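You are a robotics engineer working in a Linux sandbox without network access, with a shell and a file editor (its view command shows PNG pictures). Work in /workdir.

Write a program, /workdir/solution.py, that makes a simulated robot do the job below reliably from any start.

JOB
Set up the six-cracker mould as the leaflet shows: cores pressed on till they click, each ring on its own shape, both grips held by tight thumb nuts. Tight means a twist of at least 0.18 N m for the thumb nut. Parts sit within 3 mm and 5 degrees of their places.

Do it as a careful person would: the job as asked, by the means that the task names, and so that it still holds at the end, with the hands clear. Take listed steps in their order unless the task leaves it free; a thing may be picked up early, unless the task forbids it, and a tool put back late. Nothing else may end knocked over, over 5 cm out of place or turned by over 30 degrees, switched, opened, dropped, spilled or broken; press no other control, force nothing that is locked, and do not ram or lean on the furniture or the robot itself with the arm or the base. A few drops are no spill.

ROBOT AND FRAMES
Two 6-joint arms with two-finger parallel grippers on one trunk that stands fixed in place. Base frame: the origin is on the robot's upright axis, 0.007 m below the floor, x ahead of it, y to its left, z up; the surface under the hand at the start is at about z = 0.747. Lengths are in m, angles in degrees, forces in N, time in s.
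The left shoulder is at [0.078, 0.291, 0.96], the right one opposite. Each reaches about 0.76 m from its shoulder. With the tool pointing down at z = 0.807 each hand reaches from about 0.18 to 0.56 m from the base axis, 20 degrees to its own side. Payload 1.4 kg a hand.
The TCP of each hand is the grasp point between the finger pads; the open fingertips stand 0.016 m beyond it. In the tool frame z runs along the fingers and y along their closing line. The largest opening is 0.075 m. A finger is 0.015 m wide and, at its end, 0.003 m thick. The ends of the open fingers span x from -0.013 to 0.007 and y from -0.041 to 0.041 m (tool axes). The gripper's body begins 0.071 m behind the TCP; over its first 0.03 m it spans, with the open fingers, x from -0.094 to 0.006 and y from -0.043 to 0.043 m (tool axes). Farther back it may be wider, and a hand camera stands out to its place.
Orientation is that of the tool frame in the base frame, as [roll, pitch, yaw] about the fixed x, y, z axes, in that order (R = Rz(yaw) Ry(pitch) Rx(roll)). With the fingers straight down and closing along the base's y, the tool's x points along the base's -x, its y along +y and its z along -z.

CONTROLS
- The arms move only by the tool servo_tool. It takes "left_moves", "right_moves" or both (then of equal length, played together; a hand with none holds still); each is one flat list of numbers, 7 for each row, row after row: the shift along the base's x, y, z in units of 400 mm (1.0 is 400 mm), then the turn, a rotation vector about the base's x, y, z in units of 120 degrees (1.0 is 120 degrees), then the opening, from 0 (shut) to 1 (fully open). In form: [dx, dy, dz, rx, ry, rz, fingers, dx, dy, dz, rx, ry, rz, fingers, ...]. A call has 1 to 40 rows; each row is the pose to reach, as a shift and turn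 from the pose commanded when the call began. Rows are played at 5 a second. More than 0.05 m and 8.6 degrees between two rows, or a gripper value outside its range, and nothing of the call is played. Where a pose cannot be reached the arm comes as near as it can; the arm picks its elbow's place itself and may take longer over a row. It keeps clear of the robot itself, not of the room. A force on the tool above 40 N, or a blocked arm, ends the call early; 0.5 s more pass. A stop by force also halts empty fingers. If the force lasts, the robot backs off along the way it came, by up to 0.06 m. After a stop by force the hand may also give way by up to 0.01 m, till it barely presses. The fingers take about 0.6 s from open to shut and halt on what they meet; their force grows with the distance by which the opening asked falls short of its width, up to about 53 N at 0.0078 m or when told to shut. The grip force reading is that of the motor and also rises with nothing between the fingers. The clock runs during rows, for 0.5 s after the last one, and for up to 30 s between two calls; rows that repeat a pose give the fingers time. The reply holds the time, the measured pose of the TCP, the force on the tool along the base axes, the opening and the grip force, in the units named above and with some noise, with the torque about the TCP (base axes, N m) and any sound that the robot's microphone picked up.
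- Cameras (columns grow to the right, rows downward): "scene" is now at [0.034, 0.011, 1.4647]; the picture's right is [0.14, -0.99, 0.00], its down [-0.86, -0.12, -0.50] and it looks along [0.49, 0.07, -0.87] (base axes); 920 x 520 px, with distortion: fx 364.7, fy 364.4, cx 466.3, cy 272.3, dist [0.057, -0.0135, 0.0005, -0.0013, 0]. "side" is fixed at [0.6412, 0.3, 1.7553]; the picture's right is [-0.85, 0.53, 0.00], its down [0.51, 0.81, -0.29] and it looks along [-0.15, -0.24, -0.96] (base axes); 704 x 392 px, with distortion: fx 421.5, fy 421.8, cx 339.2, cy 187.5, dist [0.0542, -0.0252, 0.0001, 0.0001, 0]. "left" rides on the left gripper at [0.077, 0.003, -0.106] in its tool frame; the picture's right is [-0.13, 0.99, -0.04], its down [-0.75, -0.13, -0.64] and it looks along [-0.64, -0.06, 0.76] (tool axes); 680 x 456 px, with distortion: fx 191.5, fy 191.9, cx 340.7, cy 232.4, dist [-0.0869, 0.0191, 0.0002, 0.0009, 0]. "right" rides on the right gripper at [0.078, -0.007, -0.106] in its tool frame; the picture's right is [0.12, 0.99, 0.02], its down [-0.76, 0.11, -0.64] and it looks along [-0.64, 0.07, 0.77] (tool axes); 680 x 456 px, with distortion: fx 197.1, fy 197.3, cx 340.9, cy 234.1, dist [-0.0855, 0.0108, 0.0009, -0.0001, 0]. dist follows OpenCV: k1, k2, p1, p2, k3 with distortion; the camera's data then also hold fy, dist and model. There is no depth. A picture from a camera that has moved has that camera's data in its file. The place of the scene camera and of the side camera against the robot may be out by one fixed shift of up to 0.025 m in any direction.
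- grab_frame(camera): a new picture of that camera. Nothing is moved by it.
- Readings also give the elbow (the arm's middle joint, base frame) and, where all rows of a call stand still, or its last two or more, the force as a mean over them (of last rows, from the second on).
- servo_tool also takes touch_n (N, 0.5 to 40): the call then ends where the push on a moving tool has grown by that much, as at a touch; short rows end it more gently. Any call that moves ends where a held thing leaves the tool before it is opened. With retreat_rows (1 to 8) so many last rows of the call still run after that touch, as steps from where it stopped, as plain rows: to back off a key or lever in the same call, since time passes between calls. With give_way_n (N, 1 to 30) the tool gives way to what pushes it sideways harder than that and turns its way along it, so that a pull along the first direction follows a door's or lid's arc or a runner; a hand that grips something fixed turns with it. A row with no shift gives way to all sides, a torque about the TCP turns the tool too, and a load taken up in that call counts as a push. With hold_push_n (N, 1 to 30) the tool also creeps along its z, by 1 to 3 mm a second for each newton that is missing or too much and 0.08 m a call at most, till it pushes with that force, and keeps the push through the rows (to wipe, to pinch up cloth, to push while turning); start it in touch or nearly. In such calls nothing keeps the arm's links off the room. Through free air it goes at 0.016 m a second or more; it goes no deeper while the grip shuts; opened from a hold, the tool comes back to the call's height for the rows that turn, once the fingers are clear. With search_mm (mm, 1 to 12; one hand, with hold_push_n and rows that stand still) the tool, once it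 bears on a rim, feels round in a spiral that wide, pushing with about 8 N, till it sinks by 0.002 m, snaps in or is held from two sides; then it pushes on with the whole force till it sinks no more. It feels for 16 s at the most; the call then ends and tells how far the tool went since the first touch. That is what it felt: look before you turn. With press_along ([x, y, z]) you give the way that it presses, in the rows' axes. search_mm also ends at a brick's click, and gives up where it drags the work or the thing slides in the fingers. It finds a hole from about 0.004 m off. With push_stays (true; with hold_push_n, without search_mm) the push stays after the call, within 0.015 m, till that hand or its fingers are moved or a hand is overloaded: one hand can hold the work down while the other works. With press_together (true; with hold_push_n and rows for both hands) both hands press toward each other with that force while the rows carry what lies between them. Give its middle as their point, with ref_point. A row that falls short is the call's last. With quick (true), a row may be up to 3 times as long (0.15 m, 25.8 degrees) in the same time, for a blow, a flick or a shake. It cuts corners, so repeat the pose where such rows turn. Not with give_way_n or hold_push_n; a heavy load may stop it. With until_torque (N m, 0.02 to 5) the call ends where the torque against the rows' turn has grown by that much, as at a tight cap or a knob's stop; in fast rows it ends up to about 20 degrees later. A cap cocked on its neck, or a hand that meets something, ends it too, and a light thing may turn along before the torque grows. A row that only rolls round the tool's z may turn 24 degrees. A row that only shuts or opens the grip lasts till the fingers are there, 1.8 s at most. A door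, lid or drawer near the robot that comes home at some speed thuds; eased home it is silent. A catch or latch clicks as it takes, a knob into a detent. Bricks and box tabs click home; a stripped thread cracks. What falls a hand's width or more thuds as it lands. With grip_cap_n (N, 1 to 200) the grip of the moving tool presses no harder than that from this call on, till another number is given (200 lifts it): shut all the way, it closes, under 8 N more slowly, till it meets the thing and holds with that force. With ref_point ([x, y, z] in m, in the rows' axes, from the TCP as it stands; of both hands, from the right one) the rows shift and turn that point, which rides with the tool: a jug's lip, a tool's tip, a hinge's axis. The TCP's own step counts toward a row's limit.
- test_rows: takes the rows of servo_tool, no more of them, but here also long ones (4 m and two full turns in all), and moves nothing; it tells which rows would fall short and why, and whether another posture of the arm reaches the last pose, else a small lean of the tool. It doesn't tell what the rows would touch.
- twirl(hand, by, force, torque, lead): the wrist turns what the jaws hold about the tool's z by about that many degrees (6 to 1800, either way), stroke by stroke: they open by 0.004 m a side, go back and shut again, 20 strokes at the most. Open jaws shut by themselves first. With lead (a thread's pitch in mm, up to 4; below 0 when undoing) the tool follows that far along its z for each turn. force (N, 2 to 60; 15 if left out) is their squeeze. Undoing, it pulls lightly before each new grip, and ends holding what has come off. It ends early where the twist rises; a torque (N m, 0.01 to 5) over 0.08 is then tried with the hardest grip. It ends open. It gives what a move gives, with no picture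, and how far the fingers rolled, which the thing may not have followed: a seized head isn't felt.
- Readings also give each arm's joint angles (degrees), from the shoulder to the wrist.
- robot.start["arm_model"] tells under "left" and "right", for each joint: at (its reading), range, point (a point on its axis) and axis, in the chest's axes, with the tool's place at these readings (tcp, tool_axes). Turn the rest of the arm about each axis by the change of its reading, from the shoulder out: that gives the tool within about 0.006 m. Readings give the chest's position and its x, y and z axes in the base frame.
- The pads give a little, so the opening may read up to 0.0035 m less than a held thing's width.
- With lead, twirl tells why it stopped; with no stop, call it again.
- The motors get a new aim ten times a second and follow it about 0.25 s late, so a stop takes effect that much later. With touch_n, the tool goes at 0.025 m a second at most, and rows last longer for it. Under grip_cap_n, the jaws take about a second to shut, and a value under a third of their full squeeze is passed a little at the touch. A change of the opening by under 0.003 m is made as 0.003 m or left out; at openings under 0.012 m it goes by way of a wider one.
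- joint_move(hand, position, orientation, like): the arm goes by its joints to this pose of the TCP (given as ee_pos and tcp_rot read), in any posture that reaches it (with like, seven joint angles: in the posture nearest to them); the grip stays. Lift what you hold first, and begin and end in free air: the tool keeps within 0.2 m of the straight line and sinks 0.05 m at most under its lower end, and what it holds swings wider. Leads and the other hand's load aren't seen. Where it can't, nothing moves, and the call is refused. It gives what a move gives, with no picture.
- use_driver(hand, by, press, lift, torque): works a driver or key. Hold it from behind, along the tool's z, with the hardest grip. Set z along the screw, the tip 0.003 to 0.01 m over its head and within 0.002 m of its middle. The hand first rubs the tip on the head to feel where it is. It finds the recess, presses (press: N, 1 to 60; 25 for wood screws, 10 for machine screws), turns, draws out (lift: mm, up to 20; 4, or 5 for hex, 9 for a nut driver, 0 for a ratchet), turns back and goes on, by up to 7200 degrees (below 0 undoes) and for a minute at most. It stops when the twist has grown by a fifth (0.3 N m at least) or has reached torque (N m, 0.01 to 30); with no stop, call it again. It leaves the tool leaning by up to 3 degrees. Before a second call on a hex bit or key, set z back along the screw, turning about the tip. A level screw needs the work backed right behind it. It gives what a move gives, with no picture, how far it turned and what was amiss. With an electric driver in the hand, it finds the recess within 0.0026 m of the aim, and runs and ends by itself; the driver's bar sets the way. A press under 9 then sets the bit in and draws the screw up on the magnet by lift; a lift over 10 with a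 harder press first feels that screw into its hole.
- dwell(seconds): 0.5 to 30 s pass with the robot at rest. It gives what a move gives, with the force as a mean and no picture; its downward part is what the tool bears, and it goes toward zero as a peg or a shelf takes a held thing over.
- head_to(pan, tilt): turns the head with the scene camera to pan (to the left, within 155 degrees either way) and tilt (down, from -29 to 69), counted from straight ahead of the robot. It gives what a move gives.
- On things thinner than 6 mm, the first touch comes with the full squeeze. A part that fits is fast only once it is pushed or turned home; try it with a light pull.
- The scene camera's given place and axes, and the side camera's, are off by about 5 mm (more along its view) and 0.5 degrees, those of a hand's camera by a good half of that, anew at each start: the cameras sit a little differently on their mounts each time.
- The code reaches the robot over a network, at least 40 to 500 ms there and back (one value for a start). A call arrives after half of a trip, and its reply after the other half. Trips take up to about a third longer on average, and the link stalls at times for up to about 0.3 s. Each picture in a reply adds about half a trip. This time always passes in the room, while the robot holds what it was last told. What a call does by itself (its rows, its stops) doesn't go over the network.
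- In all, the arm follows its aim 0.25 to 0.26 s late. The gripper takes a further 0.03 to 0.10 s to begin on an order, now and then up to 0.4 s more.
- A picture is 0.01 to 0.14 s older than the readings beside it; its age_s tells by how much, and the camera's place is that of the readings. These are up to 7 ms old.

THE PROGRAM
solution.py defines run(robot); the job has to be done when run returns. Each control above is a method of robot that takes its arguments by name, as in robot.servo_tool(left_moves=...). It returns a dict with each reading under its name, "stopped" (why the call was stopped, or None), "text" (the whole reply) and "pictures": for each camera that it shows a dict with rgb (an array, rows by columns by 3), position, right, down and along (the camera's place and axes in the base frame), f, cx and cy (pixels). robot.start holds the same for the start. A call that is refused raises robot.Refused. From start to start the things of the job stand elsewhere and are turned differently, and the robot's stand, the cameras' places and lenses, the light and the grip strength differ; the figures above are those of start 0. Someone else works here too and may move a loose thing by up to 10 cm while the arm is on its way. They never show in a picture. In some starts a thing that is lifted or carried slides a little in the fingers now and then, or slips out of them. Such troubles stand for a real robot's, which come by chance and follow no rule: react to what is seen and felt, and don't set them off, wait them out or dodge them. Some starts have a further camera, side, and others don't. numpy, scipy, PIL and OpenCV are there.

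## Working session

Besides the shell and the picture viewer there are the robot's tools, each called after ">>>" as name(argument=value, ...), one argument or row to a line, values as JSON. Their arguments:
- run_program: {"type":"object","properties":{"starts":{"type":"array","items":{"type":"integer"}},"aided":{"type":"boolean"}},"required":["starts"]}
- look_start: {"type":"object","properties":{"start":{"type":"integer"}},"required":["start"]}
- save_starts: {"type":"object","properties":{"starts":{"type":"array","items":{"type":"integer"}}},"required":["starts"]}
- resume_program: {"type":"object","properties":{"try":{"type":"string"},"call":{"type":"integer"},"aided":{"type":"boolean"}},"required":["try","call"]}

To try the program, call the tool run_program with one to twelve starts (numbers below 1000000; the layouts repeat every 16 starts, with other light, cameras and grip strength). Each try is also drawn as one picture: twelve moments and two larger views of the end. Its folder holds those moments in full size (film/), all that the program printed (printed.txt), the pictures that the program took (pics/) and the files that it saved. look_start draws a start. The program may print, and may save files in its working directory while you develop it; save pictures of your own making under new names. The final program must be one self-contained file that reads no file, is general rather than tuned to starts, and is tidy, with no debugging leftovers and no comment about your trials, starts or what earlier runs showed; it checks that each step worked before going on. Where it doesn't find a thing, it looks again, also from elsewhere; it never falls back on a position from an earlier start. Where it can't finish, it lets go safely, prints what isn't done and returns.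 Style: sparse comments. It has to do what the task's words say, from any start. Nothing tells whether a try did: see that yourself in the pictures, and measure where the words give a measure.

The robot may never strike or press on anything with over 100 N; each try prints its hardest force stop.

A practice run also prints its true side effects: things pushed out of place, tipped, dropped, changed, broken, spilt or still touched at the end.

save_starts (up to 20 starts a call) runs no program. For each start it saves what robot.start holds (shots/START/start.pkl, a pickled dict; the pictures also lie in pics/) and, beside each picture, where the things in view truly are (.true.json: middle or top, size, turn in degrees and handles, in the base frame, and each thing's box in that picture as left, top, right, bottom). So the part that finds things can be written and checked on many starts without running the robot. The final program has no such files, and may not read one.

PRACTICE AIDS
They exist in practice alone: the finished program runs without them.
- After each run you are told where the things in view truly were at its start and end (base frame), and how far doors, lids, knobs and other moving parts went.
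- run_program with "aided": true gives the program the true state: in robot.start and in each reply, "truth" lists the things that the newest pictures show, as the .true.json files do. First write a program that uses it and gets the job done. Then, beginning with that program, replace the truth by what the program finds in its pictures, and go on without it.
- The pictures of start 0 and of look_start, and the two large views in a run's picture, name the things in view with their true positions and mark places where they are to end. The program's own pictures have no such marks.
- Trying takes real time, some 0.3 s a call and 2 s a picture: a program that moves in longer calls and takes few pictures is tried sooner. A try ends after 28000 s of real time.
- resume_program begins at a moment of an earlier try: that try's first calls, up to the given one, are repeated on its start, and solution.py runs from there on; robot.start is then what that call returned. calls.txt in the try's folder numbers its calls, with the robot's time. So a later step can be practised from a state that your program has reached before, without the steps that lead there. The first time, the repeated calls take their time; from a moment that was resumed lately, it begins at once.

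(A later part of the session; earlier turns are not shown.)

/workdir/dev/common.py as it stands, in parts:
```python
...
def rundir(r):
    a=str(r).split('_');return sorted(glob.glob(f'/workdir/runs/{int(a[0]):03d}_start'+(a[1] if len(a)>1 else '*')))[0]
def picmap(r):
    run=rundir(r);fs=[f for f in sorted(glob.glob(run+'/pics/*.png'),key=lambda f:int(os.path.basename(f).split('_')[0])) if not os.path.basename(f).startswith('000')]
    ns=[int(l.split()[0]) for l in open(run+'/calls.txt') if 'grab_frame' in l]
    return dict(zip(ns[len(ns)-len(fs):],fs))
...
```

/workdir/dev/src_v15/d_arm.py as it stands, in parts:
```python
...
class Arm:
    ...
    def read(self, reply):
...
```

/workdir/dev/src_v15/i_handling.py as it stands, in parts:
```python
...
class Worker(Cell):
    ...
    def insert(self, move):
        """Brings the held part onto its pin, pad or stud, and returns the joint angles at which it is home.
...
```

>>> run_program(
  starts=[156,157,158,159,160,161,162,165,166,169,171,200],
)

```text
start 156: the program ran to its end; ended at 1496 s after 830 calls; force stops 0; side effects: none; picture: runs/052_start156/film.png
truly, at the start (base frame, m): round ring middle [0.708, 0.083, 0.756], turned -98.0 degrees; six-sided ring middle [0.572, -0.369, 0.756], turned -144.0 degrees; square ring middle [0.569, 0.152, 0.756], turned 148.0 degrees; round ring middle [0.675, -0.392, 0.756], turned 128.0 degrees; six-sided ring middle [0.43, -0.356, 0.756], turned 10.0 degrees; square ring middle [0.614, 0.12, 0.756], turned -31.0 degrees; wooden grip middle [0.519, -0.021, 0.756], turned -83.0 degrees; wooden grip middle [0.469, -0.183, 0.756], turned 67.0 degrees; mould core middle [0.377, 0.045, 0.746], turned 152.0 degrees; mould core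 middle [0.379, -0.014, 0.746], turned 3.0 degrees; mould core middle [0.424, -0.066, 0.759], turned -28.0 degrees; mould core middle [0.417, -0.138, 0.759], turned -104.0 degrees; mould core middle [0.402, -0.166, 0.759], turned -141.0 degrees; mould core middle [0.396, -0.221, 0.755], turned 52.0 degrees; thumb nut middle [0.431, 0.139, 0.753], turned -105.0 degrees; thumb nut middle [0.39, -0.321, 0.753], turned 75.0 degrees
truly, at the end (base frame, m): round ring middle [0.596, -0.046, 0.771], turned -122.0 degrees; six-sided ring middle [0.66, -0.129, 0.771], turned -158.0 degrees; square ring middle [0.67, -0.056, 0.771], turned 173.0 degrees; round ring middle [0.651, -0.202, 0.771], turned 165.0 degrees; six-sided ring middle [0.585, -0.119, 0.771], turned 82.0 degrees; square ring middle [0.575, -0.192, 0.771], turned -97.0 degrees; wooden grip middle [0.641, 0.014, 0.771], turned -8.0 degrees; wooden grip middle [0.604, -0.261, 0.771], turned -8.0 degrees; mould core middle [0.661, -0.129, 0.781], turned 86.0 degrees; mould core middle [0.651, -0.202, 0.781], turned 106.0 degrees; mould core middle [0.595, -0.045, 0.781], turned -32.0 degrees; mould core middle [0.585, -0.119, 0.781], turned -112.0 degrees; mould core middle [0.576, -0.192, 0.781], turned -162.0 degrees; mould core middle [0.67, -0.055, 0.781], turned -173.0 degrees; thumb nut middle [0.641, 0.014, 0.788], turned -16.0 degrees; thumb nut middle [0.605, -0.261, 0.788], turned 170.0 degrees
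The mould is set up.

start 157: the program ran to its end; ended at 1873 s after 947 calls; force stops 0; side effects: none; picture: runs/052_start157/film.png
truly, at the start (base frame, m): round ring middle [0.697, -0.031, 0.762], turned -116.0 degrees; six-sided ring middle [0.565, -0.003, 0.765], turned -139.0 degrees; square ring middle [0.509, -0.493, 0.765], turned 164.0 degrees; round ring middle [0.45, -0.021, 0.765], turned 164.0 degrees; six-sided ring middle [0.407, -0.451, 0.765], turned 161.0 degrees; square ring middle [0.613, -0.535, 0.765], turned -32.0 degrees; wooden grip middle [0.438, -0.173, 0.765], turned -88.0 degrees; wooden grip middle [0.415, -0.333, 0.765], turned 86.0 degrees; mould core middle [0.372, -0.127, 0.764], turned -30.0 degrees; mould core middle [0.3, -0.17, 0.755], turned 177.0 degrees; mould core middle [0.352, -0.249, 0.769], turned -17.0 degrees; mould core middle [0.36, -0.292, 0.764], turned -12.0 degrees; mould core middle [0.328, -0.315, 0.769], turned -10.0 degrees; mould core middle [0.325, -0.427, 0.764], turned -46.0 degrees; thumb nut middle [0.374, -0.044, 0.763], turned 67.0 degrees; thumb nut middle [0.34, -0.454, 0.763], turned -7.0 degrees
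truly, at the end (base frame, m): round ring middle [0.578, -0.35, 0.782], turned -178.0 degrees; six-sided ring middle [0.587, -0.27, 0.782], turned -157.0 degrees; square ring middle [0.496, -0.34, 0.782], turned 174.0 degrees; round ring middle [0.514, -0.18, 0.782], turned 140.0 degrees; six-sided ring middle [0.505, -0.26, 0.782], turned -157.0 degrees; square ring middle [0.597, -0.189, 0.782], turned -7.0 degrees; wooden grip middle [0.564, -0.115, 0.782], turned 173.0 degrees; wooden grip middle [0.528, -0.416, 0.782], turned -7.0 degrees; mould core middle [0.597, -0.189, 0.793], turned 107.0 degrees; mould core middle [0.515, -0.18, 0.793], turned 42.0 degrees; mould core middle [0.505, -0.26, 0.793], turned -37.0 degrees; mould core middle [0.588, -0.27, 0.793], turned -79.0 degrees; mould core middle [0.496, -0.341, 0.793], turned -12.0 degrees; mould core middle [0.578, -0.351, 0.793], turned 35.0 degrees; thumb nut middle [0.564, -0.114, 0.8], turned 144.0 degrees; thumb nut middle [0.529, -0.416, 0.8], turned 121.0 degrees
Trying again: a move fell short
Trying again: a move fell short
Trying again: stopped in row 7 (right hand): the held thing left the tool; the commanded pose is now the measured one
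Trying again: there is no room to take a yellow ring
Trying again: there is no room to take a yellow ring
Trying again: there is no room to take a grip
The mould is set up.

start 158: the program ran to its end; ended at 1660 s after 898 calls; force stops 0; side effects: none; picture: runs/052_start158/film.png
truly, at the start (base frame, m): round ring middle [0.748, 0.341, 0.747], turned 97.0 degrees; six-sided ring middle [0.592, 0.312, 0.75], turned 22.0 degrees; square ring middle [0.506, 0.322, 0.75], turned 57.0 degrees; round ring middle [0.692, -0.183, 0.75], turned -96.0 degrees; six-sided ring middle [0.577, -0.132, 0.75], turned 57.0 degrees; square ring middle [0.789, -0.125, 0.75], turned -34.0 degrees; wooden grip middle [0.506, 0.184, 0.75], turned -86.0 degrees; wooden grip middle [0.539, -0.024, 0.75], turned 89.0 degrees; mould core middle [0.438, 0.188, 0.749], turned 38.0 degrees; mould core middle [0.382, 0.163, 0.741], turned -117.0 degrees; mould core middle [0.429, 0.096, 0.753], turned 24.0 degrees; mould core middle [0.437, 0.026, 0.753], turned 149.0 degrees; mould core middle [0.472, -0.031, 0.749], turned -18.0 degrees; mould core middle [0.468, -0.087, 0.753], turned 35.0 degrees; thumb nut middle [0.419, 0.363, 0.748], turned 128.0 degrees; thumb nut middle [0.497, -0.162, 0.748], turned -35.0 degrees
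truly, at the end (base frame, m): round ring middle [0.6, 0.166, 0.767], turned 70.0 degrees; six-sided ring middle [0.608, 0.087, 0.767], turned -24.0 degrees; square ring middle [0.68, 0.174, 0.767], turned 96.0 degrees; round ring middle [0.697, 0.016, 0.767], turned -75.0 degrees; six-sided ring middle [0.689, 0.095, 0.767], turned 36.0 degrees; square ring middle [0.616, 0.008, 0.767], turned 6.0 degrees; wooden grip middle [0.633, 0.238, 0.767], turned 6.0 degrees; wooden grip middle [0.664, -0.056, 0.767], turned 6.0 degrees; mould core middle [0.689, 0.095, 0.777], turned 153.0 degrees; mould core middle [0.608, 0.087, 0.777], turned -174.0 degrees; mould core middle [0.681, 0.174, 0.777], turned 57.0 degrees; mould core middle [0.6, 0.165, 0.777], turned -159.0 degrees; mould core middle [0.697, 0.016, 0.777], turned 55.0 degrees; mould core middle [0.617, 0.008, 0.777], turned 49.0 degrees; thumb nut middle [0.633, 0.238, 0.784], turned -143.0 degrees; thumb nut middle [0.664, -0.057, 0.784], turned 108.0 degrees
The mould is set up.

start 159: the program ran to its end; ended at 1751 s after 912 calls; force stops 0; side effects: none; picture: runs/052_start159/film.png
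truly, at the start (base frame, m): round ring middle [0.635, 0.226, 0.767], turned -86.0 degrees; six-sided ring middle [0.768, 0.288, 0.767], turned 142.0 degrees; square ring middle [0.522, 0.234, 0.767], turned 96.0 degrees; round ring middle [0.664, -0.234, 0.767], turned 177.0 degrees; six-sided ring middle [0.562, -0.261, 0.767], turned 77.0 degrees; square ring middle [0.762, -0.219, 0.767], turned -95.0 degrees; wooden grip middle [0.55, 0.079, 0.767], turned -71.0 degrees; wooden grip middle [0.534, -0.113, 0.767], turned 129.0 degrees; mould core middle [0.425, 0.168, 0.766], turned -15.0 degrees; mould core middle [0.431, 0.122, 0.766], turned -177.0 degrees; mould core middle [0.461, 0.06, 0.766], turned 12.0 degrees; mould core middle [0.467, -0.023, 0.766], turned 52.0 degrees; mould core middle [0.455, -0.076, 0.766], turned -162.0 degrees; mould core middle [0.47, -0.115, 0.766], turned -97.0 degrees; thumb nut middle [0.442, 0.251, 0.764], turned 112.0 degrees; thumb nut middle [0.451, -0.251, 0.764], turned -161.0 degrees
truly, at the end (base frame, m): round ring middle [0.639, 0.078, 0.783], turned -102.0 degrees; six-sided ring middle [0.721, 0.001, 0.783], turned 91.0 degrees; square ring middle [0.719, 0.079, 0.783], turned 92.0 degrees; round ring middle [0.724, -0.078, 0.783], turned -173.0 degrees; six-sided ring middle [0.642, -0.001, 0.783], turned 151.0 degrees; square ring middle [0.643, -0.08, 0.783], turned -88.0 degrees; wooden grip middle [0.685, -0.147, 0.783], turned -179.0 degrees; wooden grip middle [0.677, 0.147, 0.783], turned -178.0 degrees; mould core middle [0.643, -0.079, 0.793], turned 149.0 degrees; mould core middle [0.639, 0.077, 0.793], turned -22.0 degrees; mould core middle [0.721, 0.001, 0.793], turned -126.0 degrees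; mould core middle [0.719, 0.079, 0.793], turned -76.0 degrees; mould core middle [0.641, -0.001, 0.793], turned 120.0 degrees; mould core middle [0.723, -0.077, 0.793], turned 140.0 degrees; thumb nut middle [0.678, 0.147, 0.8], turned 25.0 degrees; thumb nut middle [0.685, -0.147, 0.8], turned 153.0 degrees
Trying again: a core is not where it was seen
The mould is set up.

start 160: the program ran to its end; ended at 1471 s after 792 calls; force stops 0; side effects: none; picture: runs/052_start160/film.png
truly, at the start (base frame, m): round ring middle [0.702, 0.274, 0.761], turned -53.0 degrees; six-sided ring middle [0.529, 0.263, 0.765], turned -44.0 degrees; square ring middle [0.452, 0.314, 0.765], turned -28.0 degrees; round ring middle [0.447, -0.223, 0.765], turned -37.0 degrees; six-sided ring middle [0.354, -0.178, 0.765], turned 37.0 degrees; square ring middle [0.57, -0.22, 0.765], turned -106.0 degrees; wooden grip middle [0.429, 0.158, 0.765], turned 63.0 degrees; wooden grip middle [0.37, -0.025, 0.765], turned 86.0 degrees; mould core middle [0.393, 0.211, 0.764], turned 46.0 degrees; mould core middle [0.292, 0.14, 0.755], turned -129.0 degrees; mould core middle [0.332, 0.107, 0.768], turned 144.0 degrees; mould core middle [0.322, 0.064, 0.764], turned 60.0 degrees; mould core middle [0.316, -0.01, 0.764], turned 74.0 degrees; mould core middle [0.319, -0.083, 0.764], turned -97.0 degrees; thumb nut middle [0.322, 0.266, 0.754], turned -180.0 degrees; thumb nut middle [0.277, -0.143, 0.763], turned 152.0 degrees
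truly, at the end (base frame, m): round ring middle [0.511, 0.11, 0.781], turned -50.0 degrees; six-sided ring middle [0.571, 0.021, 0.781], turned -41.0 degrees; square ring middle [0.587, 0.094, 0.781], turned -12.0 degrees; round ring middle [0.556, -0.053, 0.781], turned -22.0 degrees; six-sided ring middle [0.497, 0.036, 0.781], turned 78.0 degrees; square ring middle [0.481, -0.037, 0.781], turned -11.0 degrees; wooden grip middle [0.562, 0.166, 0.781], turned -12.0 degrees; wooden grip middle [0.505, -0.109, 0.781], turned -12.0 degrees; mould core middle [0.587, 0.094, 0.79], turned -164.0 degrees; mould core middle [0.512, 0.11, 0.79], turned -131.0 degrees; mould core middle [0.556, -0.053, 0.79], turned 124.0 degrees; mould core middle [0.496, 0.036, 0.79], turned -128.0 degrees; mould core middle [0.481, -0.037, 0.79], turned 165.0 degrees; mould core middle [0.572, 0.021, 0.79], turned 173.0 degrees; thumb nut middle [0.563, 0.166, 0.797], turned 62.0 degrees; thumb nut middle [0.505, -0.109, 0.797], turned -26.0 degrees
The mould is set up.

start 161: the program ran to its end; ended at 1507 s after 844 calls; force stops 0; side effects: none; picture: runs/052_start161/film.png
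truly, at the start (base frame, m): round ring middle [0.526, 0.242, 0.753], turned 144.0 degrees; six-sided ring middle [0.602, 0.247, 0.753], turned 103.0 degrees; square ring middle [0.754, -0.163, 0.753], turned -113.0 degrees; round ring middle [0.638, -0.179, 0.753], turned 85.0 degrees; six-sided ring middle [0.547, -0.166, 0.753], turned 167.0 degrees; square ring middle [0.727, 0.33, 0.753], turned -179.0 degrees; wooden grip middle [0.519, 0.128, 0.753], turned 96.0 degrees; wooden grip middle [0.513, -0.037, 0.753], turned -83.0 degrees; mould core middle [0.395, 0.223, 0.752], turned 2.0 degrees; mould core middle [0.412, 0.114, 0.752], turned -27.0 degrees; mould core middle [0.433, 0.028, 0.756], turned -123.0 degrees; mould core middle [0.436, -0.013, 0.752], turned 5.0 degrees; mould core middle [0.45, -0.063, 0.752], turned 12.0 degrees; mould core middle [0.478, -0.143, 0.752], turned -82.0 degrees; thumb nut middle [0.427, 0.263, 0.75], turned -147.0 degrees; thumb nut middle [0.519, -0.226, 0.75], turned -138.0 degrees
truly, at the end (base frame, m): round ring middle [0.621, 0.122, 0.768], turned 157.0 degrees; six-sided ring middle [0.706, 0.055, 0.768], turned 96.0 degrees; square ring middle [0.637, -0.028, 0.768], turned -83.0 degrees; round ring middle [0.714, -0.02, 0.768], turned 108.0 degrees; six-sided ring middle [0.629, 0.047, 0.768], turned -144.0 degrees; square ring middle [0.697, 0.13, 0.768], turned -174.0 degrees; wooden grip middle [0.651, 0.192, 0.768], turned -174.0 degrees; wooden grip middle [0.683, -0.09, 0.768], turned -174.0 degrees; mould core middle [0.697, 0.13, 0.778], turned -165.0 degrees; mould core middle [0.629, 0.047, 0.778], turned -123.0 degrees; mould core middle [0.621, 0.122, 0.778], turned -83.0 degrees; mould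 core middle [0.637, -0.028, 0.778], turned 96.0 degrees; mould core middle [0.714, -0.02, 0.778], turned 125.0 degrees; mould core middle [0.706, 0.055, 0.778], turned 143.0 degrees; thumb nut middle [0.652, 0.191, 0.785], turned 145.0 degrees; thumb nut middle [0.683, -0.089, 0.785], turned 160.0 degrees
Trying again: a core is not where it was seen
The mould is set up.

start 162: the program ran to its end; ended at 1554 s after 789 calls; force stops 0; side effects: none; picture: runs/052_start162/film.png
truly, at the start (base frame, m): round ring middle [0.391, 0.653, 0.756], turned 146.0 degrees; six-sided ring middle [0.308, 0.602, 0.756], turned 85.0 degrees; square ring middle [0.206, 0.571, 0.756], turned 160.0 degrees; round ring middle [0.611, 0.198, 0.756], turned -159.0 degrees; six-sided ring middle [0.503, 0.168, 0.756], turned -169.0 degrees; square ring middle [0.69, 0.289, 0.756], turned -59.0 degrees; wooden grip middle [0.324, 0.396, 0.756], turned 127.0 degrees; wooden grip middle [0.412, 0.259, 0.756], turned 133.0 degrees; mould core middle [0.204, 0.385, 0.755], turned -61.0 degrees; mould core middle [0.247, 0.347, 0.755], turned 6.0 degrees; mould core middle [0.306, 0.316, 0.755], turned 67.0 degrees; mould core middle [0.312, 0.291, 0.759], turned -175.0 degrees; mould core middle [0.338, 0.25, 0.755], turned 17.0 degrees; mould core middle [0.369, 0.208, 0.755], turned 121.0 degrees; thumb nut middle [0.167, 0.471, 0.753], turned 28.0 degrees; thumb nut middle [0.463, 0.092, 0.753], turned -82.0 degrees
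truly, at the end (base frame, m): round ring middle [0.395, 0.47, 0.773], turned 121.0 degrees; six-sided ring middle [0.445, 0.405, 0.773], turned 68.0 degrees; square ring middle [0.461, 0.521, 0.773], turned -142.0 degrees; round ring middle [0.561, 0.392, 0.773], turned -132.0 degrees; six-sided ring middle [0.511, 0.456, 0.773], turned -112.0 degrees; square ring middle [0.495, 0.34, 0.773], turned -52.0 degrees; wooden grip middle [0.384, 0.552, 0.773], turned -143.0 degrees; wooden grip middle [0.572, 0.31, 0.773], turned -142.0 degrees; mould core middle [0.445, 0.405, 0.783], turned -112.0 degrees; mould core middle [0.461, 0.522, 0.783], turned -104.0 degrees; mould core middle [0.562, 0.392, 0.783], turned -85.0 degrees; mould core middle [0.512, 0.457, 0.783], turned -64.0 degrees; mould core middle [0.395, 0.47, 0.783], turned -138.0 degrees; mould core middle [0.495, 0.34, 0.783], turned -97.0 degrees; thumb nut middle [0.384, 0.552, 0.791], turned 7.0 degrees; thumb nut middle [0.573, 0.31, 0.791], turned -2.0 degrees
The mould is set up.

start 165: the program ran to its end; ended at 1569 s after 861 calls; force stops 0; side effects: none; picture: runs/052_start165/film.png
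truly, at the start (base frame, m): round ring middle [0.749, 0.284, 0.761], turned 88.0 degrees; six-sided ring middle [0.627, 0.28, 0.761], turned 144.0 degrees; square ring middle [0.534, 0.273, 0.761], turned 117.0 degrees; round ring middle [0.654, -0.209, 0.761], turned 178.0 degrees; six-sided ring middle [0.559, -0.214, 0.761], turned 175.0 degrees; square ring middle [0.758, -0.208, 0.761], turned 137.0 degrees; wooden grip middle [0.537, 0.156, 0.761], turned -121.0 degrees; wooden grip middle [0.537, -0.034, 0.761], turned 89.0 degrees; mould core middle [0.461, 0.25, 0.76], turned 13.0 degrees; mould core middle [0.447, 0.185, 0.76], turned -25.0 degrees; mould core middle [0.452, 0.1, 0.764], turned 116.0 degrees; mould core middle [0.447, 0.033, 0.764], turned -163.0 degrees; mould core middle [0.458, -0.01, 0.76], turned -20.0 degrees; mould core middle [0.478, -0.064, 0.76], turned -78.0 degrees; thumb nut middle [0.435, 0.29, 0.759], turned 170.0 degrees; thumb nut middle [0.493, -0.108, 0.759], turned -33.0 degrees
truly, at the end (base frame, m): round ring middle [0.641, 0.136, 0.778], turned 51.0 degrees; six-sided ring middle [0.723, 0.059, 0.778], turned 151.0 degrees; square ring middle [0.722, 0.137, 0.778], turned 91.0 degrees; round ring middle [0.725, -0.019, 0.778], turned -159.0 degrees; six-sided ring middle [0.643, 0.057, 0.778], turned -149.0 degrees; square ring middle [0.644, -0.021, 0.778], turned 91.0 degrees; wooden grip middle [0.68, 0.205, 0.777], turned -179.0 degrees; wooden grip middle [0.686, -0.088, 0.777], turned 1.0 degrees; mould core middle [0.722, 0.137, 0.788], turned -72.0 degrees; mould core middle [0.644, -0.021, 0.788], turned 138.0 degrees; mould core middle [0.642, 0.136, 0.788], turned 133.0 degrees; mould core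 middle [0.643, 0.057, 0.788], turned -150.0 degrees; mould core middle [0.725, -0.02, 0.788], turned -101.0 degrees; mould core middle [0.723, 0.059, 0.788], turned -109.0 degrees; thumb nut middle [0.681, 0.205, 0.795], turned 80.0 degrees; thumb nut middle [0.686, -0.089, 0.795], turned -170.0 degrees
The mould is set up.

start 166: the program ran to its end; ended at 940 s after 564 calls; force stops 0; side effects: none; picture: runs/052_start166/film.png
truly, at the start (base frame, m): round ring middle [0.696, 0.31, 0.76], turned -23.0 degrees; six-sided ring middle [0.636, -0.218, 0.76], turned -76.0 degrees; square ring middle [0.463, 0.271, 0.76], turned -60.0 degrees; round ring middle [0.583, 0.294, 0.76], turned -171.0 degrees; six-sided ring middle [0.513, -0.242, 0.76], turned -154.0 degrees; square ring middle [0.721, -0.154, 0.76], turned -99.0 degrees; wooden grip middle [0.488, 0.125, 0.76], turned -113.0 degrees; wooden grip middle [0.502, -0.054, 0.76], turned 114.0 degrees; mould core middle [0.381, 0.198, 0.759], turned 108.0 degrees; mould core middle [0.385, 0.132, 0.759], turned 9.0 degrees; mould core middle [0.413, 0.08, 0.763], turned -142.0 degrees; mould core middle [0.428, -0.01, 0.763], turned 91.0 degrees; mould core middle [0.447, -0.06, 0.763], turned -136.0 degrees; mould core middle [0.446, -0.114, 0.763], turned 116.0 degrees; thumb nut middle [0.378, 0.283, 0.758], turned 103.0 degrees; thumb nut middle [0.442, -0.204, 0.758], turned 163.0 degrees
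truly, at the end (base frame, m): round ring middle [0.672, -0.02, 0.776], turned -66.0 degrees; six-sided ring middle [0.665, 0.054, 0.776], turned -85.0 degrees; square ring middle [0.658, 0.13, 0.776], turned -85.0 degrees; round ring middle [0.581, 0.122, 0.776], turned 146.0 degrees; six-sided ring middle [0.589, 0.047, 0.776], turned -85.0 degrees; square ring middle [0.596, -0.028, 0.776], turned -85.0 degrees; wooden grip middle [0.641, -0.089, 0.776], turned -174.0 degrees; wooden grip middle [0.544, 0.018, 0.783], turned 140.0 degrees; mould core middle [0.659, 0.129, 0.785], turned -98.0 degrees; mould core middle [0.582, 0.122, 0.785], turned -158.0 degrees; mould core middle [0.589, 0.047, 0.785], turned -116.0 degrees; mould core middle [0.673, -0.021, 0.785], turned 68.0 degrees; mould core middle [0.666, 0.054, 0.785], turned -109.0 degrees; mould core middle [0.596, -0.028, 0.785], turned 125.0 degrees; thumb nut middle [0.374, 0.286, 0.758], turned 103.0 degrees; thumb nut middle [0.435, -0.202, 0.758], turned 163.0 degrees
Trying again: stopped in row 8 (left hand): the held thing left the tool; the commanded pose is now the measured one
Trying again: a grip is not where it was seen
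Trying again: a grip is not where it was seen
Trying again: no part for the left grip can be had
Trying again: no part for the left grip can be had
Trying again: no part for the left grip can be had
Trying again: no part for the left grip can be had
Trying again: no part for the left grip can be had
Trying again: no part for the left grip can be had
Trying again: no part for the left grip can be had
Trying again: no part for the left grip can be had
Trying again: no part for the left grip can be had
Stopping: no part for the left grip can be had
Not done: left grip, left nut, right nut

start 169: the program ran to its end; ended at 1681 s after 910 calls; force stops 0; side effects: none; picture: runs/052_start169/film.png
truly, at the start (base frame, m): round ring middle [0.679, 0.222, 0.752], turned -143.0 degrees; six-sided ring middle [0.606, 0.209, 0.752], turned -127.0 degrees; square ring middle [0.487, 0.237, 0.752], turned 57.0 degrees; round ring middle [0.557, -0.271, 0.752], turned 48.0 degrees; six-sided ring middle [0.483, -0.234, 0.752], turned -98.0 degrees; square ring middle [0.677, -0.283, 0.752], turned 77.0 degrees; wooden grip middle [0.466, 0.083, 0.752], turned 97.0 degrees; wooden grip middle [0.465, -0.09, 0.752], turned 72.0 degrees; mould core middle [0.416, 0.155, 0.751], turned -12.0 degrees; mould core middle [0.369, 0.125, 0.751], turned 96.0 degrees; mould core middle [0.387, 0.025, 0.751], turned -17.0 degrees; mould core middle [0.389, -0.017, 0.755], turned 151.0 degrees; mould core middle [0.385, -0.093, 0.755], turned 63.0 degrees; mould core middle [0.391, -0.135, 0.751], turned -53.0 degrees; thumb nut middle [0.432, 0.254, 0.749], turned -15.0 degrees; thumb nut middle [0.397, -0.178, 0.749], turned -105.0 degrees
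truly, at the end (base frame, m): round ring middle [0.586, 0.064, 0.769], turned -177.0 degrees; six-sided ring middle [0.667, -0.021, 0.769], turned -92.0 degrees; square ring middle [0.67, 0.062, 0.769], turned 88.0 degrees; round ring middle [0.664, -0.104, 0.769], turned 69.0 degrees; six-sided ring middle [0.583, -0.019, 0.769], turned -32.0 degrees; square ring middle [0.58, -0.101, 0.769], turned 88.0 degrees; wooden grip middle [0.63, 0.135, 0.769], turned 178.0 degrees; wooden grip middle [0.619, -0.175, 0.769], turned -2.0 degrees; mould core middle [0.671, 0.062, 0.779], turned -69.0 degrees; mould core middle [0.668, -0.021, 0.779], turned 170.0 degrees; mould core middle [0.586, 0.065, 0.779], turned 132.0 degrees; mould core middle [0.583, -0.018, 0.779], turned 169.0 degrees; mould core middle [0.665, -0.104, 0.779], turned 8.0 degrees; mould core middle [0.58, -0.101, 0.779], turned -158.0 degrees; thumb nut middle [0.631, 0.135, 0.787], turned -87.0 degrees; thumb nut middle [0.62, -0.174, 0.787], turned -42.0 degrees
Trying again: the fingers did not close on a core
Trying again: stopped in row 7 (left hand): the held thing left the tool; the commanded pose is now the measured one
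The mould is set up.

start 171: the program ran to its end; ended at 1650 s after 817 calls; force stops 0; side effects: none; picture: runs/052_start171/film.png
truly, at the start (base frame, m): round ring middle [0.67, 0.436, 0.758], turned 39.0 degrees; six-sided ring middle [0.553, 0.4, 0.761], turned 18.0 degrees; square ring middle [0.56, -0.07, 0.761], turned -64.0 degrees; round ring middle [0.462, 0.37, 0.761], turned 54.0 degrees; six-sided ring middle [0.656, -0.127, 0.761], turned 76.0 degrees; square ring middle [0.713, -0.043, 0.761], turned -109.0 degrees; wooden grip middle [0.485, 0.209, 0.761], turned 114.0 degrees; wooden grip middle [0.501, 0.045, 0.761], turned 107.0 degrees; mould core middle [0.412, 0.297, 0.76], turned -37.0 degrees; mould core middle [0.401, 0.176, 0.764], turned 92.0 degrees; mould core middle [0.42, 0.139, 0.764], turned -136.0 degrees; mould core middle [0.44, 0.082, 0.764], turned -105.0 degrees; mould core middle [0.459, 0.043, 0.76], turned -57.0 degrees; mould core middle [0.447, -0.014, 0.764], turned 179.0 degrees; thumb nut middle [0.375, 0.332, 0.759], turned 171.0 degrees; thumb nut middle [0.476, -0.131, 0.759], turned -161.0 degrees
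truly, at the end (base frame, m): round ring middle [0.678, 0.083, 0.777], turned 3.0 degrees; six-sided ring middle [0.586, 0.138, 0.777], turned -16.0 degrees; square ring middle [0.604, 0.065, 0.777], turned -76.0 degrees; round ring middle [0.569, 0.21, 0.777], turned 17.0 degrees; six-sided ring middle [0.662, 0.155, 0.777], turned 103.0 degrees; square ring middle [0.644, 0.228, 0.777], turned -77.0 degrees; wooden grip middle [0.592, 0.282, 0.777], turned -167.0 degrees; wooden grip middle [0.656, 0.01, 0.777], turned 13.0 degrees; mould core middle [0.644, 0.228, 0.786], turned 100.0 degrees; mould core middle [0.661, 0.155, 0.786], turned 125.0 degrees; mould core middle [0.57, 0.21, 0.786], turned -95.0 degrees; mould core middle [0.587, 0.138, 0.786], turned -102.0 degrees; mould core middle [0.678, 0.083, 0.786], turned 102.0 degrees; mould core middle [0.604, 0.065, 0.786], turned -152.0 degrees; thumb nut middle [0.592, 0.282, 0.793], turned 179.0 degrees; thumb nut middle [0.656, 0.01, 0.793], turned -169.0 degrees
Trying again: a nut is not where it was seen
Trying again: a nut is not where it was seen
Trying again: a nut is not where it was seen
The mould is set up.

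start 200: the program ran to its end; ended at 2034 s after 937 calls; force stops 0; side effects: none; picture: runs/052_start200/film.png
truly, at the start (base frame, m): round ring middle [0.728, 0.065, 0.763], turned -46.0 degrees; six-sided ring middle [0.63, -0.36, 0.763], turned -85.0 degrees; square ring middle [0.581, 0.121, 0.763], turned 152.0 degrees; round ring middle [0.508, -0.363, 0.763], turned 65.0 degrees; six-sided ring middle [0.653, 0.072, 0.763], turned 95.0 degrees; square ring middle [0.694, -0.394, 0.763], turned 58.0 degrees; wooden grip middle [0.515, -0.062, 0.763], turned 98.0 degrees; wooden grip middle [0.514, -0.244, 0.763], turned 91.0 degrees; mould core middle [0.421, -0.003, 0.753], turned -99.0 degrees; mould core middle [0.405, -0.082, 0.753], turned 113.0 degrees; mould core middle [0.435, -0.131, 0.762], turned 28.0 degrees; mould core middle [0.478, -0.139, 0.766], turned 131.0 degrees; mould core middle [0.481, -0.26, 0.762], turned 22.0 degrees; mould core middle [0.45, -0.307, 0.762], turned 28.0 degrees; thumb nut middle [0.427, 0.056, 0.754], turned -147.0 degrees; thumb nut middle [0.44, -0.378, 0.761], turned -8.0 degrees
truly, at the end (base frame, m): round ring middle [0.619, -0.07, 0.779], turned -72.0 degrees; six-sided ring middle [0.614, -0.146, 0.779], turned -94.0 degrees; square ring middle [0.697, -0.076, 0.778], turned 86.0 degrees; round ring middle [0.685, -0.226, 0.778], turned 87.0 degrees; six-sided ring middle [0.691, -0.151, 0.778], turned 26.0 degrees; square ring middle [0.608, -0.221, 0.779], turned 86.0 degrees; wooden grip middle [0.662, -0.006, 0.778], turned 176.0 degrees; wooden grip middle [0.642, -0.29, 0.778], turned -4.0 degrees; mould core middle [0.691, -0.151, 0.788], turned 105.0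 degrees; mould core middle [0.619, -0.07, 0.788], turned -147.0 degrees; mould core middle [0.609, -0.221, 0.788], turned -150.0 degrees; mould core middle [0.614, -0.145, 0.788], turned 123.0 degrees; mould core middle [0.686, -0.226, 0.788], turned -176.0 degrees; mould core middle [0.697, -0.075, 0.788], turned 96.0 degrees; thumb nut middle [0.663, -0.007, 0.795], turned -6.0 degrees; thumb nut middle [0.643, -0.289, 0.795], turned 79.0 degrees
The mould is set up.
```

```bash
cd /workdir; grep -n -i "stop\|left the" runs/052_start166/calls.txt | head; ls runs/052_start166/pics/*.png | sed 's|.*/||' | sort -n | tail -48 | tr '\n' ' '; cat dev/w2.py; cat dev/rp.py | head -40
```

```text
465_right.png 468_right.png 472_right.png 474_scene.png 476_right.png 479_right.png 482_right.png 485_right.png 488_right.png 492_right.png 493_right.png 494_right.png 498_right.png 501_scene.png 503_left.png 506_left.png 509_left.png 516_scene.png 518_left.png 522_scene.png 524_left.png 526_scene.png 528_right.png 532_scene.png 534_left.png 537_right.png 539_right.png 542_left.png 544_left.png 547_right.png 549_scene.png 551_left.png 555_scene.png 557_left.png 559_scene.png 562_scene.png 565_scene.png 568_scene.png 571_scene.png 574_scene.png 577_scene.png 580_scene.png 583_scene.png 586_scene.png 588_left.png 592_right.png 605_scene.png 608_scene.png import sys,glob,json,runpy,numpy as np,cv2
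G=runpy.run_path('/workdir/dev/final_v13.py');globals().update({k:v for k,v in G.items() if not k.startswith('__')})
d='/workdir/runs/'+sys.argv[1];X=np.array(eval(sys.argv[2]));tiles=[]
for n in sys.argv[3:]:
    f=glob.glob(f'{d}/pics/{int(n):03d}_*.png')[0];p=json.load(open(f[:-4]+'.json'));p['rgb']=cv2.imread(f)
    v=View(p,camera_pose(p),Palette());u=v.project(X).astype(int)+100;im=np.pad(p['rgb'],((100,100),(100,100),(0,0)))
    t=cv2.resize(im[max(u[1]-60,0):u[1]+60,max(u[0]-60,0):u[0]+60],(240,240),interpolation=cv2.INTER_CUBIC);cv2.putText(t,n,(2,14),0,.5,(0,255,0));tiles.append(t)
tiles+=[0*tiles[0]]*(-len(tiles)%5)
cv2.imwrite('/workdir/dev/t.png',np.vstack([np.hstack(tiles[i:i+5]) for i in range(0,len(tiles),5)]))
# rp.py PROGRAM RUNDIR OUT : plays a logged try's replies to a final-build program and saves its calls
import sys,pickle,runpy,cv2,numpy as np,time
prog,d,out=sys.argv[1:4]
L=[];f=open(d+'/log.pkl','rb')
while True:
    try:L.append(pickle.load(f))
    except EOFError:break
class End(BaseException):pass
class Refused(Exception):pass
def pic(n):
    p=pickle.load(open(f'{d}/kept/{n}.pkl','rb'));p['rgb']=cv2.imdecode(p['rgb'],1);return p
import glob
class R:
    Refused=Refused
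    def __init__(s):
        s.i=1;s.calls=[];s.start=dict(L[0][3]);s.start['pictures']={};s.dev=[]
    def __getattr__(s,name):
        def call(**k):
            while s.i<len(L) and L[s.i][1]=='dwell' and L[s.i][0] in saves: s.i+=1
            if s.i>=len(L) or L[s.i][1]!=name: raise End(f'{s.i} {name}')
            n,_,k0,r=L[s.i];s.i+=1;s.calls.append((n,name,k))
            if 'refused' in r: raise Refused(r['refused'])
            r=dict(r)
            if name=='grab_frame':
                if k!=k0: raise End(f'{n} camera')
                r['pictures']={k['camera']:pic(n)}
            return r
        return call
saves={int(l.split()[1]) for l in open(d+'/notes.txt') if l.startswith('STATE')}
G=runpy.run_path(prog);robot=R()
robot.start['pictures']=pickle.load(open('/workdir/shots/%s/start.pkl'%d.split('start')[-1],'rb'))['pictures']
t=time.time()
try:G['run'](robot)
except End as e:print('diverged',e)
print(d,len(robot.calls),'of',len(L),'%.0f s'%(time.time()-t));pickle.dump(robot.calls,open(out,'wb'))
```

```bash
cd /workdir && python3 - <<'EOF'
import cv2,numpy as np
d='/workdir/runs/052_start166/pics/'
a=cv2.imread(d+'501_scene.png')[170:370,330:630];b=cv2.imread(d+'516_scene.png')[170:370,330:630]
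t=np.hstack([cv2.resize(x,None,fx=1.7,fy=1.7,interpolation=cv2.INTER_CUBIC) for x in (a,b)])
u=np.hstack([cv2.resize(cv2.imread(d+f),(510,340)) for f in ('509_left.png','539_right.png')])
cv2.imwrite('/workdir/dev/t.png',np.vstack([t,u]))
EOF
python3 - <<'EOF'
import glob,collections,re
# how often things slip, by run
n=0;S=collections.Counter()
for d in sorted(glob.glob('/workdir/runs/04[1-7]_*')+glob.glob('/workdir/runs/052_*')):
    try:t=open(d+'/printed.txt').read()
    except: continue
    n+=1;c=t.count('held thing left')+t.count('slipped')
    if c: print(d[-12:],c,end='; ')
print(n)
EOF
```

```text
041_start118 1; 041_start120 1; 042_start130 1; 042_start142 1; 046_start152 1; 052_start157 1; 052_start166 1; 052_start169 1; 55
```

View /workdir/dev/t.png

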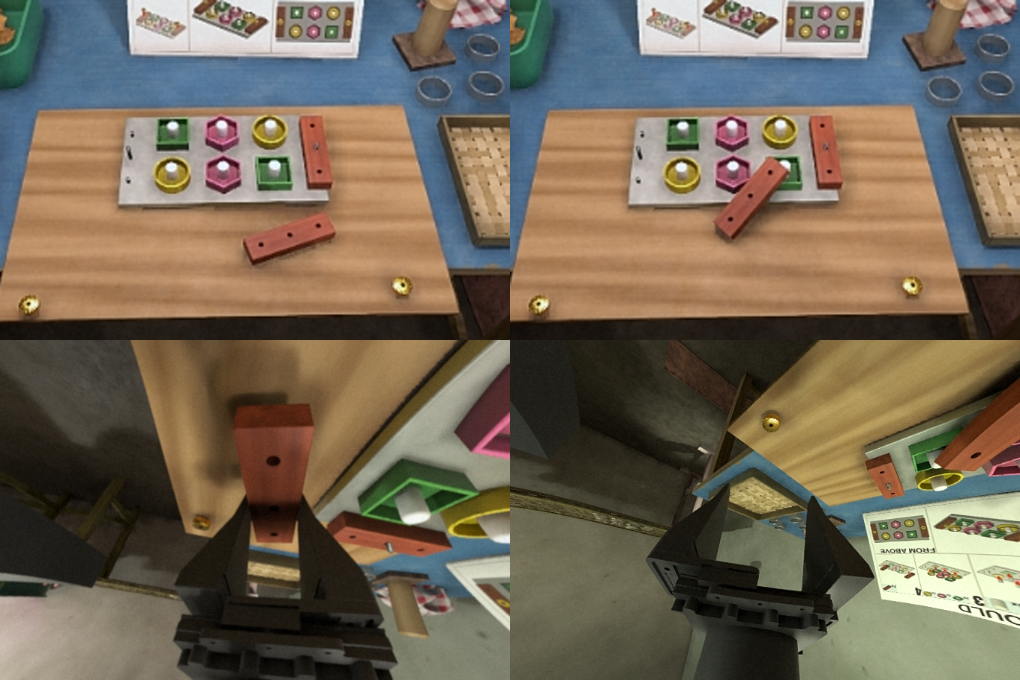

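```bash
cd /workdir && python3 - <<'EOF'
import glob,re
n=0
for d in sorted(glob.glob('/workdir/runs/0[2-4]*_*')):
    try:L=open(d+'/notes.txt').read().splitlines()
    except: continue
    moves=[l for l in L if l.startswith('MOVE') and 'inf' not in l]
    if len(moves)<8: continue
    n+=1;k=0
    for l in L:
        if l.startswith('MOVE') and 'inf' not in l: m=l;k+=1
        if l.startswith('TROUBLE') and ('left the tool' in l or 'slipped' in l) and 'tighten' not in l:
            print(d[14:],'move',k,m.split()[2],'seat' if "'None'" not in m else 'spot',re.findall(r'row \d+',l),l[l.rfind('['):].replace("'",'')[-62:])
print(n)
EOF
sed -n '/^def contrast/,$p' dev/src/b_vision.py
```

```text
031_start12 move 36 nut spot ['row 5'] [advance, deliver, take, rise, servo]
033_start47 move 21 green seat ['row 4'] [advance, free, fetch, servo]
034_start71 move 25 nut seat ['row 5'] [advance, <genexpr>, deliver, take, rise, servo]
037_start87 move 22 nut seat ['row 5'] [advance, <genexpr>, deliver, take, rise, servo]
037_start89 move 22 nut seat ['row 6'] expr>, deliver, put_in, insert, approach, route, swing, servo]
038_start80 move 7 nut spot ['row 3'] [advance, <genexpr>, deliver, take, clasp, fingers, servo]
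038_start80 move 9 nut spot ['row 5'] [advance, <genexpr>, deliver, take, rise, servo]
038_start87 move 10 nut spot ['row 14'] , <genexpr>, deliver, set_down, approach, route, swing, servo]
038_start89 move 11 nut spot ['row 5'] [advance, <genexpr>, deliver, take, rise, servo]
040_start100 move 22 nut seat ['row 4'] expr>, deliver, put_in, insert, approach, route, swing, servo]
040_start100 move 23 nut spot ['row 5'] [advance, <genexpr>, deliver, take, rise, servo]
040_start100 move 27 nut seat ['row 6'] expr>, deliver, put_in, insert, approach, route, swing, servo]
040_start106 move 1 nut spot ['row 4'] , <genexpr>, deliver, set_down, approach, route, swing, servo]
041_start118 move 18 nut seat ['row 6'] expr>, deliver, put_in, insert, approach, route, swing, servo]
041_start120 move 2 nut spot [] [draw_board, <genexpr>, deliver, take, check_hold]
042_start130 move 21 grip seat ['row 5'] [advance, <genexpr>, deliver, take, rise, servo]
042_start142 move 19 nut seat ['row 5'] [advance, <genexpr>, deliver, take, rise, servo]
046_start152 move 8 nut spot ['row 1'] , <genexpr>, deliver, set_down, approach, route, swing, servo]
93
def contrast(view, edge, T, shifts=np.zeros((1, 3)), depth=1.5):
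    """How well an outline parts its colour from the rest, for each shift; and the share that is in view."""
    X, out, colours = edge
    total, seen = np.zeros(len(shifts)), np.zeros(len(shifts))
    for colour in set(colours):
        own = colours == colour
        inner, outer = (view.project(apply(T, X[own] + s * depth * out[own]) + shifts[:, None]) for s in (-1, 1))
        visible = view.sees(inner) & view.sees(outer)
        like = view.likeness(colour)
        total += ((view.sample(like, inner) - view.sample(like, outer)) * visible).sum(1)
        seen += visible.sum(1)
    return total / np.maximum(seen, 0.5 * len(X) + 1), seen / (len(X) + 1e-9)


def crispness(view, edge, T):
    """The share of an outline along which the picture has an edge of whatever colours."""
    X, out, _ = edge
    at = view.project(apply(T, X + np.array([-5, -2, 2, 5])[:, None, None] * out))
    light = np.log(view.sample(view.rgb, at) + 8)[:, view.sees(at).all(0)]
    within, across, beyond = norm(np.diff(gaussian_filter1d(light, 1.5, axis=1), axis=0), axis=2)
    return (across > 1.5 * np.maximum(within, beyond) + 0.03).sum() / (len(across) + 5)


def disc(radius, step, heights=(0,)):
    axis = np.arange(-np.ceil(radius / step), np.ceil(radius / step) + 1) * step
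    return np.array([(x, y, z) for x in axis for y in axis for z in heights if np.hypot(x, y) <= radius + step / 2])


def search(views, shape, poses, radius, others=()):
    """These poses, each at its best shift of up to radius, the best first."""
    size = views[0].pixel_size(poses[0][:3, 3])
    step = max(1.5 * size, radius / 10)
    shifts = disc(radius, step, (0, -0.002, 0.002, -0.004, 0.004) if len(views) > 1 else (0,))
    found, depth = [], max(1.5, 0.8 * step / size)
    for T in poses:
        scores = np.mean([contrast(v, outline(v, shape, T, others, 4), T, shifts, depth)[0] for v in views], 0)
        found.append((scores.max(), shifted(T, shifts[scores.argmax()])))
    return sorted(found, key=lambda f: -f[0])


def find_edges(view, edge, T, reach):
    """Looks for the true edge across each point of an outline, up to reach pixels away."""
    X, out, colours = edge
    at = view.project(apply(T, X))
    tangent = 0.1 * np.cross(out, X - apply(inv(T), view.eye)) / norm(T[:3, 3] - view.eye)
    along = view.project(apply(T, X + tangent)) - at
    across = np.c_[along[:, 1], -along[:, 0]] / (norm(along, axis=1, keepdims=True) + 1e-12)
    across *= np.sign(((view.project(apply(T, X + out)) - at) * across).sum(1))[:, None]
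    steps = np.arange(-reach - 5, reach + 5.1, 0.5)
    lines = at[:, None] + steps[:, None] * across[:, None]
    like = np.zeros(lines.shape[:2])
    for colour in set(colours):
        like[colours == colour] = view.sample(view.likeness(colour), lines[colours == colour])
    sums = np.cumsum(like, 1)
    middle = np.arange(10, len(steps) - 10)
    drop = (sums[:, middle - 1] - sums[:, middle - 6] - sums[:, middle + 5] + sums[:, middle]) / 5
    best = (drop * (1 - 0.3 * (steps[middle] / reach) ** 2)).argmax(1)
    rows = np.arange(len(X))
    near = middle[best][:, None] + np.arange(-10, 11)
    window = lines[rows[:, None], near]
    rgb = view.sample(view.rgb, window) ** GAMMA * 255 ** (1 - GAMMA)

    # The edge is placed by the part of the inner colour that shading of the outer one cannot produce.
    inner, outer = rgb[:, 4:7].mean(1), rgb[:, -6:-2].mean(1) + 1
    shade = outer / norm(outer, axis=1, keepdims=True)
    brighter = ((inner - outer) * shade).sum(1, keepdims=True) * shade
    hue = inner - outer - brighter
    signal = hue + brighter / (1 + (norm(hue, axis=1, keepdims=True) / 6) ** 4)
    slope = -gaussian_filter1d(np.einsum("nsc,nc->ns", rgb, signal), 1.6, order=1, mode="nearest")
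    peak = slope[:, 6:-6].argmax(1) + 6
    before, top, after = (slope[rows, peak + i] for i in (-1, 0, 1))
    where = steps[near[rows, peak]] + 0.25 * (after - before) / np.maximum(2 * top - before - after, 1e-6)
    good = (drop[rows, best] > 0.35) & view.sees(window[:, 6:-6]).all(1) & (top >= np.maximum(before, after))
    return X[good], (at + where[:, None] * across)[good], across[good]


def twisted(T, d):
    return pose(T[:3, 3] + d[:3], rot(d[3:]) @ T[:3, :3])


def difference(A, B):
    return np.r_[A[:3, 3] - B[:3, 3], rotvec(A[:3, :3] @ B[:3, :3].T)]


class Fit:
    """Pose of a shape fitted to the edges in some views, held near T by sigma (shifts, then turns, in these axes).

    Blur and shade move all edges in or out alike; that swell is fitted too, so that it does not pass for distance."""

    def __init__(self, views, shape, T, sigma, others=(), reaches=(5, 3, 2), axes=np.eye(3)):
        scaled = np.kron(np.eye(2), axes) / sigma
        prior, stiffness, swell = T, block_diag(scaled @ scaled.T, SWELL), 0.0
        for reach in reaches:
            edges = [outline(view, shape, T, others) for view in views]
            marks = [find_edges(view, edge, T, reach) for view, edge in zip(views, edges)]

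            def misses(P):
                return swell + np.concatenate([((view.project(apply(P, X)) - at) * across).sum(1)
                                               for view, (X, at, across) in zip(views, marks)])

            for _ in range(3):
                miss = misses(T)
                slopes = [(misses(twisted(T, 1e-5 * d)) - miss) / 1e-5 for d in np.eye(6)]
                J = np.stack(slopes + [np.ones(len(miss))], 1)
                weight = 1 / (1 + (miss / (0.25 * reach)) ** 2) / (0.5 * reach) ** 2
                normal = J.T @ (J * weight[:, None])
                gradient = J.T @ (weight * miss) + stiffness @ np.r_[difference(T, prior), swell]
                step = -np.linalg.solve(normal + stiffness, gradient)
                T, swell = twisted(T, step[:6]), swell + step[6]
        self.T, self.information = T, normal[:6, :6]
        self.swell = swell  # dev
        self.count = int((abs(miss) < 0.8).sum())
        self.share = self.count / (sum(len(edge[0]) for edge in edges) + 1e-9)
        scores, seen = np.array([contrast(v, edge, T) for v, edge in zip(views, edges)])[..., 0].T
        self.found = self.share / (seen.mean() + 1e-9)
        worst = scores[seen > 0.4].min(initial=1)
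        self.merit = min((scores.mean() + self.share / max(seen.mean(), 0.5)) / 2, 0.15 + worst)
```

```bash
cd /workdir && for s in 157 169; do echo == $s; grep -n "dwell\|joint_move" runs/052_start$s/calls.txt | awk '{print $1,$4}' | cut -d: -f2 | tr '\n' ' '; echo; done; ls runs/052_start157; python3 - <<'EOF'
import sys; sys.path.insert(0,'/workdir/dev')
from common import *
for r in ('52_157','52_169'):
    M=picmap(r);D=[int(l.split()[0]) for l in open(rundir(r)+'/calls.txt') if 'dwell' in l]
    print(r,[(d,max(k for k in M if k<d),M[max(k for k in M if k<d)].split('/')[-1]) for d in D[::2]])
EOF
```

```text
== 157
1 joint_move 3 joint_move 69 joint_move 186 dwell 187 joint_move 191 dwell 192 joint_move 208 dwell 209 joint_move 213 dwell 214 joint_move 364 dwell 365 dwell 367 joint_move 572 dwell 573 dwell 578 dwell 579 dwell 663 dwell 664 dwell 793 joint_move 914 joint_move 
== 169
1 joint_move 3 joint_move 71 dwell 72 dwell 674 joint_move 703 dwell 705 dwell 706 joint_move 877 joint_move 
calls.txt
film
film.png
pics
printed.txt
solution.py
52_157 [(186, 182, '214_right.png'), (208, 204, '238_right.png'), (364, 362, '403_right.png'), (572, 571, '617_right.png'), (578, 577, '623_right.png'), (663, 662, '709_left.png')]
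52_169 [(71, 69, '082_right.png'), (703, 701, '745_left.png')]
```

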